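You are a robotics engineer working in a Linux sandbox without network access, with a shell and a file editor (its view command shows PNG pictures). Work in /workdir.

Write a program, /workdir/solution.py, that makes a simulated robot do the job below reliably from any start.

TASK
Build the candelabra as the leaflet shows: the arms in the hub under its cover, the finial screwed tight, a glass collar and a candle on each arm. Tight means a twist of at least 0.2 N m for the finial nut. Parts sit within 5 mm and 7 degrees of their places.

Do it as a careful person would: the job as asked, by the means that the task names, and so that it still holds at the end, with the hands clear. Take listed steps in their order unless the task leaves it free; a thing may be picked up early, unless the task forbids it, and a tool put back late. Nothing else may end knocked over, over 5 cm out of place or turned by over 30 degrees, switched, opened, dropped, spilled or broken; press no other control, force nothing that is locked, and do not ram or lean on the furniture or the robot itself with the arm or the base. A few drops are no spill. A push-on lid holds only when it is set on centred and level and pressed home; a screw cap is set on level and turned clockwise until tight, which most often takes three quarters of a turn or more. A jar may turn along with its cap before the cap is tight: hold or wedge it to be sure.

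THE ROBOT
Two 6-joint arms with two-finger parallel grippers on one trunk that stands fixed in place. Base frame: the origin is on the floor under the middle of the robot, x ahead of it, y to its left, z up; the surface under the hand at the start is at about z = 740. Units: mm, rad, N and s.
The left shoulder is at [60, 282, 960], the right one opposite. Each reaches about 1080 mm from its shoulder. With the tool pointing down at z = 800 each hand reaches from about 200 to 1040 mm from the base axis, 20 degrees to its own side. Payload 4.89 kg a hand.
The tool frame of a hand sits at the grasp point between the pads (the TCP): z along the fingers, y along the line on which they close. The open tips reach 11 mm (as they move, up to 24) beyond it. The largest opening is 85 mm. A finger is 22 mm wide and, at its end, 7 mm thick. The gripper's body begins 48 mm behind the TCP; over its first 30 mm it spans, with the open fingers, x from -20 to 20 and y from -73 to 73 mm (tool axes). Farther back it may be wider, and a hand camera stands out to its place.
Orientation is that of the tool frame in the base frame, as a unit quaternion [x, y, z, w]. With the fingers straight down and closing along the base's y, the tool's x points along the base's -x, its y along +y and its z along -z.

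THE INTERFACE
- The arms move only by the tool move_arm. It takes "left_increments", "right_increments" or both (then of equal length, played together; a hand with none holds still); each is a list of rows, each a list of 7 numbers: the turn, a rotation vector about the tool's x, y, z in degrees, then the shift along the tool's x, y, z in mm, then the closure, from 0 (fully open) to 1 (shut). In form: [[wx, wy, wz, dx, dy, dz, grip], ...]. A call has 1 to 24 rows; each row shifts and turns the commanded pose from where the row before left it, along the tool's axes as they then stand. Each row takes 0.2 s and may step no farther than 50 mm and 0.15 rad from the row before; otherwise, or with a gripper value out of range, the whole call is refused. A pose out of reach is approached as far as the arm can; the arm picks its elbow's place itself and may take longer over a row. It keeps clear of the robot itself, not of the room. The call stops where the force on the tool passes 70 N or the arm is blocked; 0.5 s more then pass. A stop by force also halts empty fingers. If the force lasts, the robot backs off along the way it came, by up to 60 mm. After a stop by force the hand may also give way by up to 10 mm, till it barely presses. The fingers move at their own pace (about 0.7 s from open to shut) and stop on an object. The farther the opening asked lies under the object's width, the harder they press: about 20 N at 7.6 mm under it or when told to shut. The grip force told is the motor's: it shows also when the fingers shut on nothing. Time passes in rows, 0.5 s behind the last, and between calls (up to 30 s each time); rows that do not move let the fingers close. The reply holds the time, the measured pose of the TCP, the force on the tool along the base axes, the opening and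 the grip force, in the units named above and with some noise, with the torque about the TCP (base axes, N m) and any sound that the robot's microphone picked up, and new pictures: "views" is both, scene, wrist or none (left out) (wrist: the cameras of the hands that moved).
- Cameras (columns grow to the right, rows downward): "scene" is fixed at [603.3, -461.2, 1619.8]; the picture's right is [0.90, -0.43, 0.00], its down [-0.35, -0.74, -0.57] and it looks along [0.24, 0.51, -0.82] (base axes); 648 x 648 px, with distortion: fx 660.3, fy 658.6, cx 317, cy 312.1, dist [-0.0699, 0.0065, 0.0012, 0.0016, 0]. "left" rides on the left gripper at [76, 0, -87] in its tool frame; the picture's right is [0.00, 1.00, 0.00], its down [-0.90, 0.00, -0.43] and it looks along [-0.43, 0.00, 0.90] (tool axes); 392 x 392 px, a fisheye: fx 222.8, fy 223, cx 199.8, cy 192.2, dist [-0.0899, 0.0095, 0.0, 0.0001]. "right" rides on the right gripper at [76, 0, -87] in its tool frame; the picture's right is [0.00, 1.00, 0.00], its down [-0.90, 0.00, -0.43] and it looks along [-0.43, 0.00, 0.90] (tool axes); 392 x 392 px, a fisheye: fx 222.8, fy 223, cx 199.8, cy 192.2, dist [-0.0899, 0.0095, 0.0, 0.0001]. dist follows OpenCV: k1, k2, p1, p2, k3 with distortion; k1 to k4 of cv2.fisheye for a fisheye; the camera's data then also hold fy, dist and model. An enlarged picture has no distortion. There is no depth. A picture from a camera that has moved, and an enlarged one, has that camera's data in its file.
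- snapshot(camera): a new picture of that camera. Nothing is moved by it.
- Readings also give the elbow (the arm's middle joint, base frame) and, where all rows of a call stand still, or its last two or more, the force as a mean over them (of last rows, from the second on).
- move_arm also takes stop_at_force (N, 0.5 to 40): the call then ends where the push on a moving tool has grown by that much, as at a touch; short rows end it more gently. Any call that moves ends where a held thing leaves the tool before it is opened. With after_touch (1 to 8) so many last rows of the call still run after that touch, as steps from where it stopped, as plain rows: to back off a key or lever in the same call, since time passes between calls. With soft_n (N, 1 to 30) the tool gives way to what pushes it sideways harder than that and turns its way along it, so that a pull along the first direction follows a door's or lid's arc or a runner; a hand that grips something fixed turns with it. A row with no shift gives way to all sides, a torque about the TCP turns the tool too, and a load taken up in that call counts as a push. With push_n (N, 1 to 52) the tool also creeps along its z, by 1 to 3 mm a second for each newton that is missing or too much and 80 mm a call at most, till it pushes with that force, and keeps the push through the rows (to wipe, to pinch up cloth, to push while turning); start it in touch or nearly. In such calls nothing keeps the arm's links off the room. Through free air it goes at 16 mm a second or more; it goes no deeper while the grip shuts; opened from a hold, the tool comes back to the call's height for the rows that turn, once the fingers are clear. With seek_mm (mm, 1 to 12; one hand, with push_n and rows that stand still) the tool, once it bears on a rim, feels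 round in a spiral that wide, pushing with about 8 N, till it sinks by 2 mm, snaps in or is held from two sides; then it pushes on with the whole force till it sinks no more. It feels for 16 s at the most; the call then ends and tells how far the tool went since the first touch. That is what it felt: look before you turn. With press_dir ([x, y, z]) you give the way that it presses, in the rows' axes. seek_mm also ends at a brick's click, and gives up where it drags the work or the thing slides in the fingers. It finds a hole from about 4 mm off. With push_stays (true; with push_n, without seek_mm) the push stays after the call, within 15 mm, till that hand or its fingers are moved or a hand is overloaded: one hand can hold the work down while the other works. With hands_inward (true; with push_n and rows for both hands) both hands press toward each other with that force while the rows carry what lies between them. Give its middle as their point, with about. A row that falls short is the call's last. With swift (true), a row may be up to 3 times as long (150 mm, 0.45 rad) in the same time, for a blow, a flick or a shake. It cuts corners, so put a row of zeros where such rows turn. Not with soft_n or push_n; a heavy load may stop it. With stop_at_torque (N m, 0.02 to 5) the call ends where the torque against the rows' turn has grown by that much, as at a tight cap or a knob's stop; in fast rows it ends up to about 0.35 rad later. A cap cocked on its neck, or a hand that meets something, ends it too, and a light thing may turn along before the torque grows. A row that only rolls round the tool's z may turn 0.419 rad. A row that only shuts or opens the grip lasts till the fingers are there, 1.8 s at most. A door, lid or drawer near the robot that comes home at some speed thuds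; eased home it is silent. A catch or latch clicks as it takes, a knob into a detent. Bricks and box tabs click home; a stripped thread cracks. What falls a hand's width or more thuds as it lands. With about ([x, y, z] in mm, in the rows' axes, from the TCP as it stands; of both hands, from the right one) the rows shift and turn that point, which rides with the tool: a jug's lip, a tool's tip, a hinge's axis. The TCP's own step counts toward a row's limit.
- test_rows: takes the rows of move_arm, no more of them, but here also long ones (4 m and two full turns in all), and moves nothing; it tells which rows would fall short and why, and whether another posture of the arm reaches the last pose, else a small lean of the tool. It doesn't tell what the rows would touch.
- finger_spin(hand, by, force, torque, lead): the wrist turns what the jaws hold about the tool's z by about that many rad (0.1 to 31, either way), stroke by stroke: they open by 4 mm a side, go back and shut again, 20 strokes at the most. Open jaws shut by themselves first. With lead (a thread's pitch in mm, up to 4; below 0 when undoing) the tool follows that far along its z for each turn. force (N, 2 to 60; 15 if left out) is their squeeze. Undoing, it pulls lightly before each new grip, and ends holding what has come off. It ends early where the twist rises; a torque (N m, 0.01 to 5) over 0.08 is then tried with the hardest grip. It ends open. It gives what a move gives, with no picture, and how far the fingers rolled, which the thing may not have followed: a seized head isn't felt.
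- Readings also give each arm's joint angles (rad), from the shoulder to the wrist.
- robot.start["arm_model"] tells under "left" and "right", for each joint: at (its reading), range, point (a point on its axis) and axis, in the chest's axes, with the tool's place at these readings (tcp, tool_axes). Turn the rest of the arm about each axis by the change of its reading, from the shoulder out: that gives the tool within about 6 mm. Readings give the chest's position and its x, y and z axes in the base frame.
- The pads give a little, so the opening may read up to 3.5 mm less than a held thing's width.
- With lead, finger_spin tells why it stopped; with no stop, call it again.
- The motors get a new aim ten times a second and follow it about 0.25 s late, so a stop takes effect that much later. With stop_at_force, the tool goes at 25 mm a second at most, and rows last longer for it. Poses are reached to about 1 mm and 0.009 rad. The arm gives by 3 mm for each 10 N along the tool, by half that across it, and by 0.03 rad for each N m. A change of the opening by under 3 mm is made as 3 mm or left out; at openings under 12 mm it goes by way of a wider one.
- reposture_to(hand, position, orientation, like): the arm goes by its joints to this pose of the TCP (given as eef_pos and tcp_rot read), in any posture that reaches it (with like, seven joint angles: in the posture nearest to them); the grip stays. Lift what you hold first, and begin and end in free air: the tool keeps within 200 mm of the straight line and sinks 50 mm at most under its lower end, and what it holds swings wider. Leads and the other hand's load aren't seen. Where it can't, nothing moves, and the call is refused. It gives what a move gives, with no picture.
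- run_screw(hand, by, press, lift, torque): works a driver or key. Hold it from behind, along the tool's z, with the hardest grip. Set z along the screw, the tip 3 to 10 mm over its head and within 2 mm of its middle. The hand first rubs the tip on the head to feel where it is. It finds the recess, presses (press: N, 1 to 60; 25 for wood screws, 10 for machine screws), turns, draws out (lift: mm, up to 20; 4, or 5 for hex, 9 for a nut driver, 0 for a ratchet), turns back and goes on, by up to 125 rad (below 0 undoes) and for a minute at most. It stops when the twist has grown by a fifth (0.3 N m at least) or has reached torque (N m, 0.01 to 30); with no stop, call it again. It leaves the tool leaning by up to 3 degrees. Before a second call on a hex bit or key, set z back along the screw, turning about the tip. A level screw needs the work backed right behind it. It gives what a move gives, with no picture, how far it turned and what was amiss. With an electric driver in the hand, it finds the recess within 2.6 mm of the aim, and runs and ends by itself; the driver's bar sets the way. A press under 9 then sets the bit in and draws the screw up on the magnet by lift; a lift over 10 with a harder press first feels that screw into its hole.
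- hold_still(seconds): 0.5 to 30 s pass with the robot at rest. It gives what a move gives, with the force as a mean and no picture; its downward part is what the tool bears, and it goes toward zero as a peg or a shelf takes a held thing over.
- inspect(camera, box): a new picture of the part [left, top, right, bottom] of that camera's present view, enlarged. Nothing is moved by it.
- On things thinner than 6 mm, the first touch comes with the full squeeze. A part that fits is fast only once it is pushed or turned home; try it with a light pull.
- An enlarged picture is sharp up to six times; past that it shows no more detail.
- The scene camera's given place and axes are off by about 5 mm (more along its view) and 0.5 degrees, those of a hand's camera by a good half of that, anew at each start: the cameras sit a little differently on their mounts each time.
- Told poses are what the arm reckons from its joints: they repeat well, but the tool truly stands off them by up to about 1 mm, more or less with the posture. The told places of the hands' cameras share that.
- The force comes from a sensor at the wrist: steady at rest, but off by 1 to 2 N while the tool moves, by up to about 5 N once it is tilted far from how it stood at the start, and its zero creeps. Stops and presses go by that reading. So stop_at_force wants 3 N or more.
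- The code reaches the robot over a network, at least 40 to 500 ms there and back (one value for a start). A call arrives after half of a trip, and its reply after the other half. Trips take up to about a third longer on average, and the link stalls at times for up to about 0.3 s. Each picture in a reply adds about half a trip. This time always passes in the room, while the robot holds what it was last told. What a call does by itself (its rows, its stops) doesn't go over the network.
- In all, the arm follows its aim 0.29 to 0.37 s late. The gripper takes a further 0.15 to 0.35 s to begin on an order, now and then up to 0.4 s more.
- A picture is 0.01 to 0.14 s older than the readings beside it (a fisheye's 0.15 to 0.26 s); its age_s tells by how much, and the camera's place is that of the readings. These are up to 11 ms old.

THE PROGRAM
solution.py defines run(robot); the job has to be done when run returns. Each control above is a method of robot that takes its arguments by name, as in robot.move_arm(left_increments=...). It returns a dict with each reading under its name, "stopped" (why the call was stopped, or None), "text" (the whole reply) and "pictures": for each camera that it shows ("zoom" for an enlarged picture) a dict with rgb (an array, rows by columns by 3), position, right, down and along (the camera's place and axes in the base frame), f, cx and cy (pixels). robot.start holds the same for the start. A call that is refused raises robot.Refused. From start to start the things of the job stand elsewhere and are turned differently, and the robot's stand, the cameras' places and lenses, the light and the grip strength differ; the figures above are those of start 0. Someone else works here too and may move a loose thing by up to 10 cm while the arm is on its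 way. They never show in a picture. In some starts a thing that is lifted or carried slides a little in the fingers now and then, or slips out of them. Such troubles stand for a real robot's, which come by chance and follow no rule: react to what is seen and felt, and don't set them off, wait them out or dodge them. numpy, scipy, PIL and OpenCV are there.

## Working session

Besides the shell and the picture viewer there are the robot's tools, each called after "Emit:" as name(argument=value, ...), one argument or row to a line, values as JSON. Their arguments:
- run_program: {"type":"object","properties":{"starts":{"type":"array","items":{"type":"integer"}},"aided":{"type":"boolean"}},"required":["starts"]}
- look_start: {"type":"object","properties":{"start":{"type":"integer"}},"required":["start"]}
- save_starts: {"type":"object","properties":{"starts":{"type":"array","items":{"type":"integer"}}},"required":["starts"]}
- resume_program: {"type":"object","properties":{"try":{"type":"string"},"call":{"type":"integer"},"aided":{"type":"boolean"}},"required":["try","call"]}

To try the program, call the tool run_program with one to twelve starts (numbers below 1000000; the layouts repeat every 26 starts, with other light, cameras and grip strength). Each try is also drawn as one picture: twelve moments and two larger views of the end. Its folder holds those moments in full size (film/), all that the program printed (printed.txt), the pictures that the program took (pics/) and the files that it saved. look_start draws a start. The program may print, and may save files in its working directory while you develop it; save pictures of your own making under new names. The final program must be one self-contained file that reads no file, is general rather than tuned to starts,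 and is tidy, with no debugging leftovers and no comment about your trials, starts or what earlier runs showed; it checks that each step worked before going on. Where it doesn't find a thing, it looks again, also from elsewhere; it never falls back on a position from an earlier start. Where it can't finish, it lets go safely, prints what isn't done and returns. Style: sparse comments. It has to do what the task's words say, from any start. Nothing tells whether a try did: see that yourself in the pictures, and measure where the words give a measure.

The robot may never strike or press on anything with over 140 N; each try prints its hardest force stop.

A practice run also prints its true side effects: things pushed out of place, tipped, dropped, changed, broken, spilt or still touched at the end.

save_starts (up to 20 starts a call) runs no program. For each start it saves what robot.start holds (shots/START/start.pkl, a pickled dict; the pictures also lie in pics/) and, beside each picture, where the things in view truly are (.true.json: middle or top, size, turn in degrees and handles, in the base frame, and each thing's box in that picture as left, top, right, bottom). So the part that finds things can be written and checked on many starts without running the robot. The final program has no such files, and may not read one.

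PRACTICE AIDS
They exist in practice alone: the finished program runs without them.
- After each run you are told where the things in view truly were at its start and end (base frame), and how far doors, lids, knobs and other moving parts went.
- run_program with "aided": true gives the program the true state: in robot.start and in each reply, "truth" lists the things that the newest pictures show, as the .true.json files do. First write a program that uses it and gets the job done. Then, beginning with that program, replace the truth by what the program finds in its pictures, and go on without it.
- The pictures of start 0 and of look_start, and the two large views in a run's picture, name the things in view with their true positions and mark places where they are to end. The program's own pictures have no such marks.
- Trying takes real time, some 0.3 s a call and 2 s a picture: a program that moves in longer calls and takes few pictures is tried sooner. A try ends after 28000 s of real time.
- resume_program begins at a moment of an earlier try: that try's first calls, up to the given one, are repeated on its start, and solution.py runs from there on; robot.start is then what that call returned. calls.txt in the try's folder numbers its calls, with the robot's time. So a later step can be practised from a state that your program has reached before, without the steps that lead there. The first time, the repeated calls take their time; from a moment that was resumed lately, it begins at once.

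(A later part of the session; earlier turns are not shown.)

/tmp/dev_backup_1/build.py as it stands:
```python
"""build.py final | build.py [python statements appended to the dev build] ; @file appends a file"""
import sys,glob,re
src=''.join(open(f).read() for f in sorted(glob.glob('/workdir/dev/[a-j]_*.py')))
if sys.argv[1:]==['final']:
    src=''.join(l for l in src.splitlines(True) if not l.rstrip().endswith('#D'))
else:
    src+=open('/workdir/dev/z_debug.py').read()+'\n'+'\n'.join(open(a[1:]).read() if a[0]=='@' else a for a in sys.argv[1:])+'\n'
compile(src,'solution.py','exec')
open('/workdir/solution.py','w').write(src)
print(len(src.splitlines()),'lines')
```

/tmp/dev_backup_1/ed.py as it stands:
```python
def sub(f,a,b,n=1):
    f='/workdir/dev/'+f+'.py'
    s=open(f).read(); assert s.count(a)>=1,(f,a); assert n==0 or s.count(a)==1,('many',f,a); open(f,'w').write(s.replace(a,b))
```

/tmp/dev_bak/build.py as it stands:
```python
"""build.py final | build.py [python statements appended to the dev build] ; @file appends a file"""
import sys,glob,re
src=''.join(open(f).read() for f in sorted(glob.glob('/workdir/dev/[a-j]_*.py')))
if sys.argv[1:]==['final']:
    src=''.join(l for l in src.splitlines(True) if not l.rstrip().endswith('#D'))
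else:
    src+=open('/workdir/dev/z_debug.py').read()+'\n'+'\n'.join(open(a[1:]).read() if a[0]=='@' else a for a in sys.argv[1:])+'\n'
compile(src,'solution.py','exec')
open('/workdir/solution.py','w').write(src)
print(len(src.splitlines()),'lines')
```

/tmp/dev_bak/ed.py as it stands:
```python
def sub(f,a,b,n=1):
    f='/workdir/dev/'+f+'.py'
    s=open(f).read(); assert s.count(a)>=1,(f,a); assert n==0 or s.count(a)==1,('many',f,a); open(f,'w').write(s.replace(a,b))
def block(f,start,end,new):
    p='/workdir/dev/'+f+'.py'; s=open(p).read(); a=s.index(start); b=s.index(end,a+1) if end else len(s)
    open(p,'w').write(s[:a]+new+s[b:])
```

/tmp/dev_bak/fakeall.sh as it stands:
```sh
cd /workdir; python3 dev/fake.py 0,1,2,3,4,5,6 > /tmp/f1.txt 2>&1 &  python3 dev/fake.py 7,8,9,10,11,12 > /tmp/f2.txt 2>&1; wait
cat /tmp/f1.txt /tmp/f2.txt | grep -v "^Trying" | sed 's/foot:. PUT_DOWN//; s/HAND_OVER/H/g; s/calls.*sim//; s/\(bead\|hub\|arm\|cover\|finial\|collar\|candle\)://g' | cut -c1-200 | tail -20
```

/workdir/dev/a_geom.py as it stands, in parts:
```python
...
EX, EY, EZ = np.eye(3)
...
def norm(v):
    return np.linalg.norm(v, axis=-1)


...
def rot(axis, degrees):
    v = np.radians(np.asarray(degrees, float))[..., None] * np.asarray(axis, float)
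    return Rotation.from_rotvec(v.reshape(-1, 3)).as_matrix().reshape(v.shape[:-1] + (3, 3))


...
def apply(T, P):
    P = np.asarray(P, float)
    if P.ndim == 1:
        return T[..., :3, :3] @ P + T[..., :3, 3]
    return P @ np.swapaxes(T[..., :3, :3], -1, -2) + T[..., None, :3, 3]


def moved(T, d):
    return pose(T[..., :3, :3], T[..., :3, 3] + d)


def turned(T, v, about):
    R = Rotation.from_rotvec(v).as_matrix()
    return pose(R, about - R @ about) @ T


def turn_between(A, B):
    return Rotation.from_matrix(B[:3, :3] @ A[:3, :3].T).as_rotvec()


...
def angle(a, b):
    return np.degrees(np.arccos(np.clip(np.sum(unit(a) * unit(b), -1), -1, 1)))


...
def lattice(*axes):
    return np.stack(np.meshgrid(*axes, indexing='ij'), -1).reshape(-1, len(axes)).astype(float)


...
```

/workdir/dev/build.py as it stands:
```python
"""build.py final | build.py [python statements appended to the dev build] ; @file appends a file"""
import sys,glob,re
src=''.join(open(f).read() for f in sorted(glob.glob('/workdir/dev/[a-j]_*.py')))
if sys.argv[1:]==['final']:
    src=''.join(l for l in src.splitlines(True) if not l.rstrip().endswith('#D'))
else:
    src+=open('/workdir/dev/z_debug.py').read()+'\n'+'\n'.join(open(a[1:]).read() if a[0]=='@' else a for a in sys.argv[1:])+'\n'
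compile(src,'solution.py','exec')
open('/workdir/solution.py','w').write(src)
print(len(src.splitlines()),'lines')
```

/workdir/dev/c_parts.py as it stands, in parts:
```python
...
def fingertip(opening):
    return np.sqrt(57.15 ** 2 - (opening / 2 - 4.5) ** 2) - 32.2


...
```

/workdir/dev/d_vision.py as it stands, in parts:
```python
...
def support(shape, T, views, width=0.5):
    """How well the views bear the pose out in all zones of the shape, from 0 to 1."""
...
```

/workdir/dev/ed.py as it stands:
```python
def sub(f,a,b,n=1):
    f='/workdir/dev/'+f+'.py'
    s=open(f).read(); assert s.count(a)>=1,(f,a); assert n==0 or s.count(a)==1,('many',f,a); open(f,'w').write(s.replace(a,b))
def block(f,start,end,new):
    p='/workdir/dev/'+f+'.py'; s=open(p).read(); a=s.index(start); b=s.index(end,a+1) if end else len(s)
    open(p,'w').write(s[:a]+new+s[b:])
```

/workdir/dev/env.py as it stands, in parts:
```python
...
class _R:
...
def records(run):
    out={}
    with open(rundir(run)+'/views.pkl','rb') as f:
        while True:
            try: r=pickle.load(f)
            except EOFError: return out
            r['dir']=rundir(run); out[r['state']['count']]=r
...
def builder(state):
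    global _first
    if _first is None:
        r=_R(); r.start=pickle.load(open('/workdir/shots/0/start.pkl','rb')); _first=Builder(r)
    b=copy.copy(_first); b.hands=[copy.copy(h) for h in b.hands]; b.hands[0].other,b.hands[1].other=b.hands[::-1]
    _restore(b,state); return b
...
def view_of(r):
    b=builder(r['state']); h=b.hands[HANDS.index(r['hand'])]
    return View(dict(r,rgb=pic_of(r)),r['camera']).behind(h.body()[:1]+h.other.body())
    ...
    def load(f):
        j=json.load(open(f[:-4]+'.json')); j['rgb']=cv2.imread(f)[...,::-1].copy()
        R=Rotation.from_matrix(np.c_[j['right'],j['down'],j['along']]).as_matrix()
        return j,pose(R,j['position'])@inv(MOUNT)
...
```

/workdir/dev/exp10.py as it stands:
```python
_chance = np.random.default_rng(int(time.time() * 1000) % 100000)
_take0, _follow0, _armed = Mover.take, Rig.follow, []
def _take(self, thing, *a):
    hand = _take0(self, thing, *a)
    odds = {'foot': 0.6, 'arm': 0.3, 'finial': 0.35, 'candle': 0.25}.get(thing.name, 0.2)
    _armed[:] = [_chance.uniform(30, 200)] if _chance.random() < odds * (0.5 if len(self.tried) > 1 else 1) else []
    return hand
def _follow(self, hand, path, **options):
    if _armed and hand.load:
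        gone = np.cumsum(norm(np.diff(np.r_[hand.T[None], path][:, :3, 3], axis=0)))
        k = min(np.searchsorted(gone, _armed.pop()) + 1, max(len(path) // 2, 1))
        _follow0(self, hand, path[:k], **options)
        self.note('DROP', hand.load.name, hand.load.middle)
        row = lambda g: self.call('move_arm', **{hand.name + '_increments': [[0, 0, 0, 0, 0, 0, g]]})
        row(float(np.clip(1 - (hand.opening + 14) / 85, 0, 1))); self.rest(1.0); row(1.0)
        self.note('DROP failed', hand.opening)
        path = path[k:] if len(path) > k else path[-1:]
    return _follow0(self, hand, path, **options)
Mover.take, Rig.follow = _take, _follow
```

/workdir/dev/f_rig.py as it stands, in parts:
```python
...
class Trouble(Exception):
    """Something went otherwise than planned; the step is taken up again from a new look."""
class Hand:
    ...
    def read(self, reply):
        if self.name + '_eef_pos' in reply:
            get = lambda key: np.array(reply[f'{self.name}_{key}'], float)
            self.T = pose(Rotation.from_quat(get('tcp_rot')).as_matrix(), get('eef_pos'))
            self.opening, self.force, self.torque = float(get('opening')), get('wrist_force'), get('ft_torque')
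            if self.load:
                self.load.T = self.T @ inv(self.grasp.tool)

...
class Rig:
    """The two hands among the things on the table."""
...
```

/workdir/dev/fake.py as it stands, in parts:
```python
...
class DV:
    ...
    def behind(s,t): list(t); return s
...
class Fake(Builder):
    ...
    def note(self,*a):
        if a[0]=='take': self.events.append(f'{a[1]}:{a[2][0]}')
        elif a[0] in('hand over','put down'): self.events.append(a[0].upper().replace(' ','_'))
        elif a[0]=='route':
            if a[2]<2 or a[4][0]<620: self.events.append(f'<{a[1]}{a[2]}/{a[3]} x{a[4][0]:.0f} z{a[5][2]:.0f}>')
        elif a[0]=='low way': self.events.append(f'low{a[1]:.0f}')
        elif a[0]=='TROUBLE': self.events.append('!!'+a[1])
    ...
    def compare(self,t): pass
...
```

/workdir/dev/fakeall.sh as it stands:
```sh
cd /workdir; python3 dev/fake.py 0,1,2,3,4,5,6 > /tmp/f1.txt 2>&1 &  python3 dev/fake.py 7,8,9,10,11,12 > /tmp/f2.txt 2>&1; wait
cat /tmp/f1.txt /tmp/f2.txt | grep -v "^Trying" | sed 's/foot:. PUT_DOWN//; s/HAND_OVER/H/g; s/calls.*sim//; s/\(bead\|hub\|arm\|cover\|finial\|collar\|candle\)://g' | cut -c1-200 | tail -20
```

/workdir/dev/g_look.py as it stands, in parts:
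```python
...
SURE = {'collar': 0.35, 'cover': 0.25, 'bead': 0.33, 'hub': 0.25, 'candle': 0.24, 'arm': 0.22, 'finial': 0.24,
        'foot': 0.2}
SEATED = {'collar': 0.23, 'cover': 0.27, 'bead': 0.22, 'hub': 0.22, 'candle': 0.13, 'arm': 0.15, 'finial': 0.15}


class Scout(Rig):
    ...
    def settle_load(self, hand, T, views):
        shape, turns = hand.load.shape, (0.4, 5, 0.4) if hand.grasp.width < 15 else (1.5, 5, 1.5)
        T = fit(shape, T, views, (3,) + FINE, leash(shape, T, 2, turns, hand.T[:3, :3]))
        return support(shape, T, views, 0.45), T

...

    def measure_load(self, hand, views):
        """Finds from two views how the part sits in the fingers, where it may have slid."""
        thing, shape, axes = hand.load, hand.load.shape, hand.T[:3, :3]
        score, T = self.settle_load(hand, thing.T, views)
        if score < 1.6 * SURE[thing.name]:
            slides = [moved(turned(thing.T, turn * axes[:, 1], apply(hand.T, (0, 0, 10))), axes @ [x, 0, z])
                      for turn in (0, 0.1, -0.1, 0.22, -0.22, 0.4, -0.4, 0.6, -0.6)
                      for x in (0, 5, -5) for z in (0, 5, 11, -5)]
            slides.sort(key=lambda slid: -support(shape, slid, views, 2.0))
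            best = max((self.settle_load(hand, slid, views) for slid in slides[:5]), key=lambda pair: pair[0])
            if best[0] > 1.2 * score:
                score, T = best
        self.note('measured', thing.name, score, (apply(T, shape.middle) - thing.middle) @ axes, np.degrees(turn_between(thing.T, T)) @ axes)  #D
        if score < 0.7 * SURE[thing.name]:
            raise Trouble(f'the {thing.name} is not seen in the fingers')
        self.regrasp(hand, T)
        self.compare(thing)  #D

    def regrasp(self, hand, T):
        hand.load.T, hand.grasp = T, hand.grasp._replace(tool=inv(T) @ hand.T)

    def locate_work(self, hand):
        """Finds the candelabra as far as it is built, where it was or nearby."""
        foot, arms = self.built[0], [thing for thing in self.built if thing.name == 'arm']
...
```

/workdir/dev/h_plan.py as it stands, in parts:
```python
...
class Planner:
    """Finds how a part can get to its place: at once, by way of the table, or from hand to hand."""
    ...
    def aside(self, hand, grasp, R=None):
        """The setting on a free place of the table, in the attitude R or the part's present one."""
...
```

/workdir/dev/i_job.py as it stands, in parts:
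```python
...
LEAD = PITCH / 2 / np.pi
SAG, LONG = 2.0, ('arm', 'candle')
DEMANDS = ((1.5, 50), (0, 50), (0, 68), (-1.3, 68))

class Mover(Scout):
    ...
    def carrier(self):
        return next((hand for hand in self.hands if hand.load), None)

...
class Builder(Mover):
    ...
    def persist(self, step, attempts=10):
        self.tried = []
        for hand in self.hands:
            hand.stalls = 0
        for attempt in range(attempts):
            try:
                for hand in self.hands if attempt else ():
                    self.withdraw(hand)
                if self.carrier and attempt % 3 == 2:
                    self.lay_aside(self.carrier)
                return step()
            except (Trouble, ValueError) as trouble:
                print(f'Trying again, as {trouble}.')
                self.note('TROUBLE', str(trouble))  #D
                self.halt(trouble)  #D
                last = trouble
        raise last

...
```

View /workdir/m1.png

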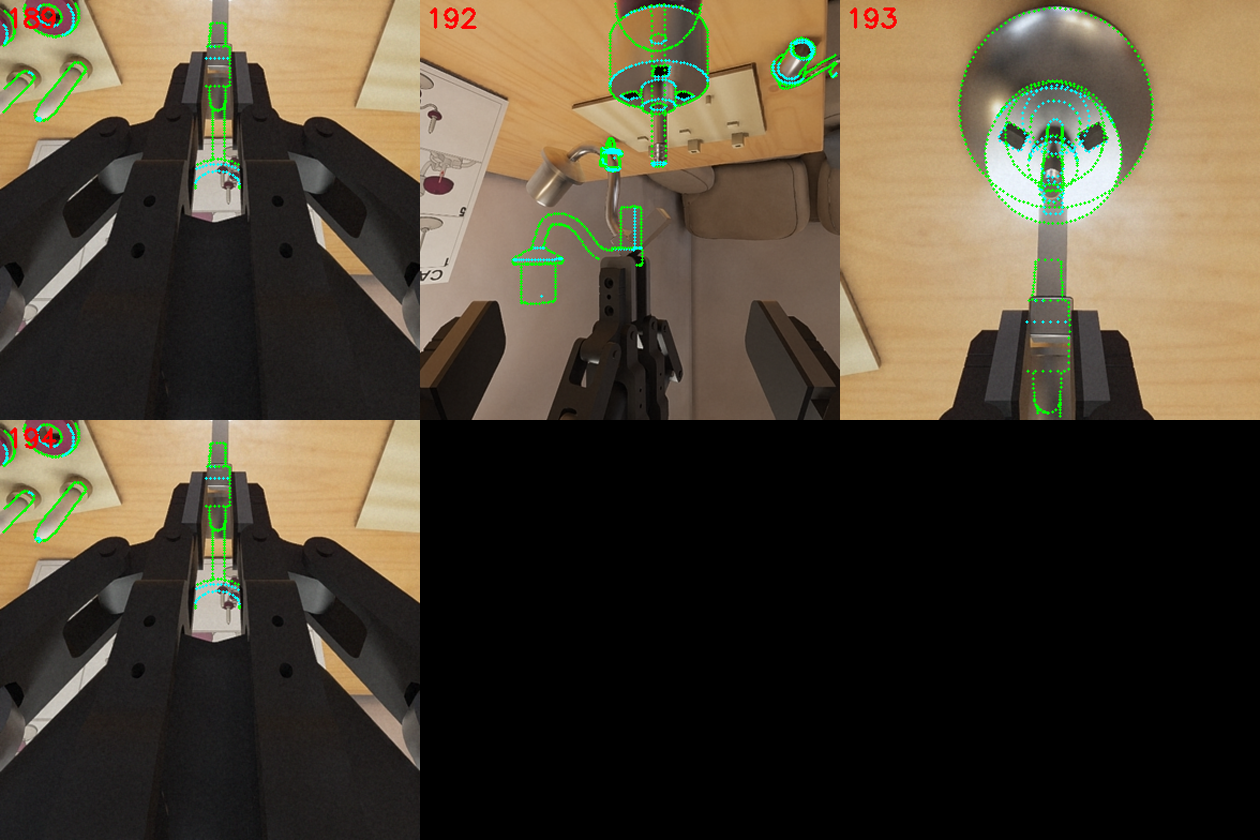

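```bash
cd /workdir; python3 - <<'E'
import sys; sys.path.insert(0,'dev')
from ed import *
block('g_look',"    def measure_load(self, hand, views):","    def regrasp(self, hand, T):",'''    def measure_load(self, hand, views):
        """Finds from two views how the part sits in the fingers, where it may have slid."""
        thing, shape, axes = hand.load, hand.load.shape, hand.T[:3, :3]
        score, T = self.settle_load(hand, thing.T, views)
        if score < 1.6 * SURE[thing.name]:
            pivot, far = apply(hand.T, (fingertip(hand.grasp.width) - 6) * EZ), 15 if thing.name in LONG else 5
            slides = [moved(turned(thing.T, 0.1 * turn * axes[:, 1], pivot), axes @ [x, 0, z])
                      for turn, x, z in lattice(np.arange(-far, far + 1), (0, 5, -5), (0, 5, 11, -5))]
            slides.sort(key=lambda slid: -support(shape, slid, views, 2.0))
            best = max((self.settle_load(hand, slid, views) for slid in slides[:6]), key=lambda pair: pair[0])
            if best[0] > 1.2 * score:
                score, T = best
        self.note('measured', thing.name, score, (apply(T, shape.middle) - thing.middle) @ axes, np.degrees(turn_between(thing.T, T)) @ axes)  #D
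        if score < 0.7 * SURE[thing.name]:
            raise Trouble(f'the {thing.name} is not seen in the fingers')
        swung = angle(thing.T[:3, 2], T[:3, 2]) > 20
        self.regrasp(hand, T)
        self.compare(thing)  #D
        if swung:
            hand.grasp = hand.grasp._replace(kind='loose')
            raise Trouble(f'the {thing.name} has swung round in the fingers')

''')
sub('g_look',"""SEATED = {""","""LONG = ('arm', 'candle')
SEATED = {""")
sub('g_look',"""LONG = ('arm', 'candle')
SEATED = {'collar': 0.23, 'cover': 0.27, 'bead': 0.22, 'hub': 0.22, 'candle': 0.13, 'arm': 0.15, 'finial': 0.15}
""","""SEATED = {'collar': 0.23, 'cover': 0.27, 'bead': 0.22, 'hub': 0.22, 'candle': 0.13, 'arm': 0.15, 'finial': 0.15}
LONG = ('arm', 'candle')
""")
sub('i_job',"SAG, LONG = 2.0, ('arm', 'candle')\n","SAG = 2.0\n")
sub('i_job',"if self.carrier and attempt % 3 == 2:","if self.carrier and (attempt % 3 == 2 or self.carrier.grasp.kind == 'loose'):")
E
cat > /tmp/t.py <<'E'
exec(open('/workdir/dev/env.py').read())
R=records('031_start87'); b=builder(R[194]['state']); h=b.hands[0]; b.truth=R[194]['truth']
V=[view_of(R[c]).behind(b.built) for c in (192,194)]
t0=time.time()
try: b.measure_load(h,V)
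except Trouble as e: print(e)
print(time.time()-t0)
b.attitude=h.load.T[:3,:3]@rot(EY,-49)
P=Planner(b,h.load,None,0.0)
for Rm in (b.attitude, *rot(EX, [0, 90, -90]), None):
    s=P.aside(h,h.grasp,Rm); print(s and (s[0][:3,3],angle((s[0]@h.grasp.tool)[:3,2],-EZ)))
E
python3 /tmp/t.py; grep -h "measured" runs/02[5-9]*/log.txt runs/03[01]*/log.txt | grep -v truth | python3 -c "
import sys,re
import numpy as np
for l in sys.stdin:
    m=re.findall(r'\[(.*?)\]',l); a=np.array(m[1].split(),float); d=np.array(m[0].split(),float)
    if np.linalg.norm(a)>7: print(l.strip())"
```

```text
measured arm 0.25 [15.03 0.97 41.70] [-0.18 49.90 0.11]
   truth arm at [741.55 103.92 917.38] err [-0.45 -1.08 1.38] tilt 49.95 50 yaw -0.36 1.00
the arm has swung round in the fingers
8.209043741226196
(array([835.59,  90.3 , 765.69]), np.float64(49.23034603364366))
(array([835.75,  90.27, 765.5 ]), np.float64(50.175374954347845))
None
None
(array([823.99,  50.15, 810.41]), np.float64(0.4131620922235988))Traceback (most recent call last):
  File "<string>", line 5, in <module>
    m=re.findall(r'\[(.*?)\]',l); a=np.array(m[1].split(),float); d=np.array(m[0].split(),float)
                                             ~^^^
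IndexError: list index out of range
```

```bash
cd /workdir; grep -h "s measured" runs/02[5-9]*/log.txt runs/03[01]*/log.txt | python3 -c "
import sys,re
import numpy as np
n=0
for l in sys.stdin:
    m=re.findall(r'\[(.*?)\]',l); a=np.array(m[1].split(),float); d=np.array(m[0].split(),float); n+=1
    if np.linalg.norm(a)>7: print(l.strip())
print(n)"; sh dev/fakeall.sh
```

```text
304   784s measured finial 0.49 [-0.33 -0.49 3.11] [0.05 -12.40 0.34]
1068  2188s measured candle 0.35 [1.32 0.01 -0.59] [0.45 8.86 -0.21]
123   668s measured bead 0.24 [-1.32 -0.43 2.86] [-0.15 7.87 0.11]
194   888s measured arm 0.13 [13.90 0.94 33.83] [-0.15 38.65 0.12]
201   902s measured arm 0.13 [14.23 0.93 33.54] [-0.17 38.65 0.13]
551
0 ok 14 19s  680 foot:l low17 PUT_DOWN l l l l H l H r r H l r r r r r
1 ok 14 21s  710 foot:l low18 PUT_DOWN l l l l l H r r H r r r l r r
2 ok 14 23s  752 foot:l low20 PUT_DOWN l H l l l H l H r r H l r r r r r
3 ok 14 20s  712 foot:l low17 PUT_DOWN l l l l H l H l r H l r r r r r
4 ok 14 22s  761 foot:l low20 PUT_DOWN l l l H l H l H r r H l r r r r r
5 ok 14 28s  774 foot:r low17 PUT_DOWN l H l l H l H l H r r H r r r r r r
6 ok 14 13s  661 foot:l low21 PUT_DOWN l l l l l l r H l r r r r l
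7 ok 14 18s  632 foot:l low20 PUT_DOWN l l l l l r r H r r r r r r
8 ok 14 38s  737 foot:l low16 PUT_DOWN l l l l H l H r r H r r r r r r
9 ok 14 14s  665 foot:l low21 PUT_DOWN l l l l l H r r H r r r r r r
10 ok 14 23s  665 foot:l low18 PUT_DOWN l l l l l H r r H r r r r r r
11 ok 14 20s  656 foot:l low16 PUT_DOWN l l l l l r r H l r r r r r
12 ok 14 19s  715 foot:l low20 PUT_DOWN l l l l H l H r r H r r r r r r
```

```bash
cd /workdir; cat >> dev/exp10.py <<'E'
_grasps0, _stem, _halt0, _said = grasps, _chance.random() < 0.4, Rig.halt, []
@functools.lru_cache(None)
def grasps(shape):
    return [g._replace(cost=g.cost - 6) if _stem and shape.name == 'arm' and g.width == 8 else g for g in _grasps0(shape)]
def _halt(self, trouble):
    _said.append(str(trouble)); _halt0(self, trouble)
    if _said[-3:] == _said[-1:] * 3 and 'slipped' not in _said[-1]: raise SystemExit
Rig.halt = _halt
E
sed -i "s/{'foot': 0.6, 'arm': 0.3, 'finial': 0.35, 'candle': 0.25}.get(thing.name, 0.2)/{'foot': 0, 'arm': 0.3, 'finial': 0.3, 'candle': 0.35}.get(thing.name, 0.15)/" dev/exp10.py
python3 dev/build.py "MAX_TROUBLES=25" @dev/exp10.py
```

```text
2352 lines
```

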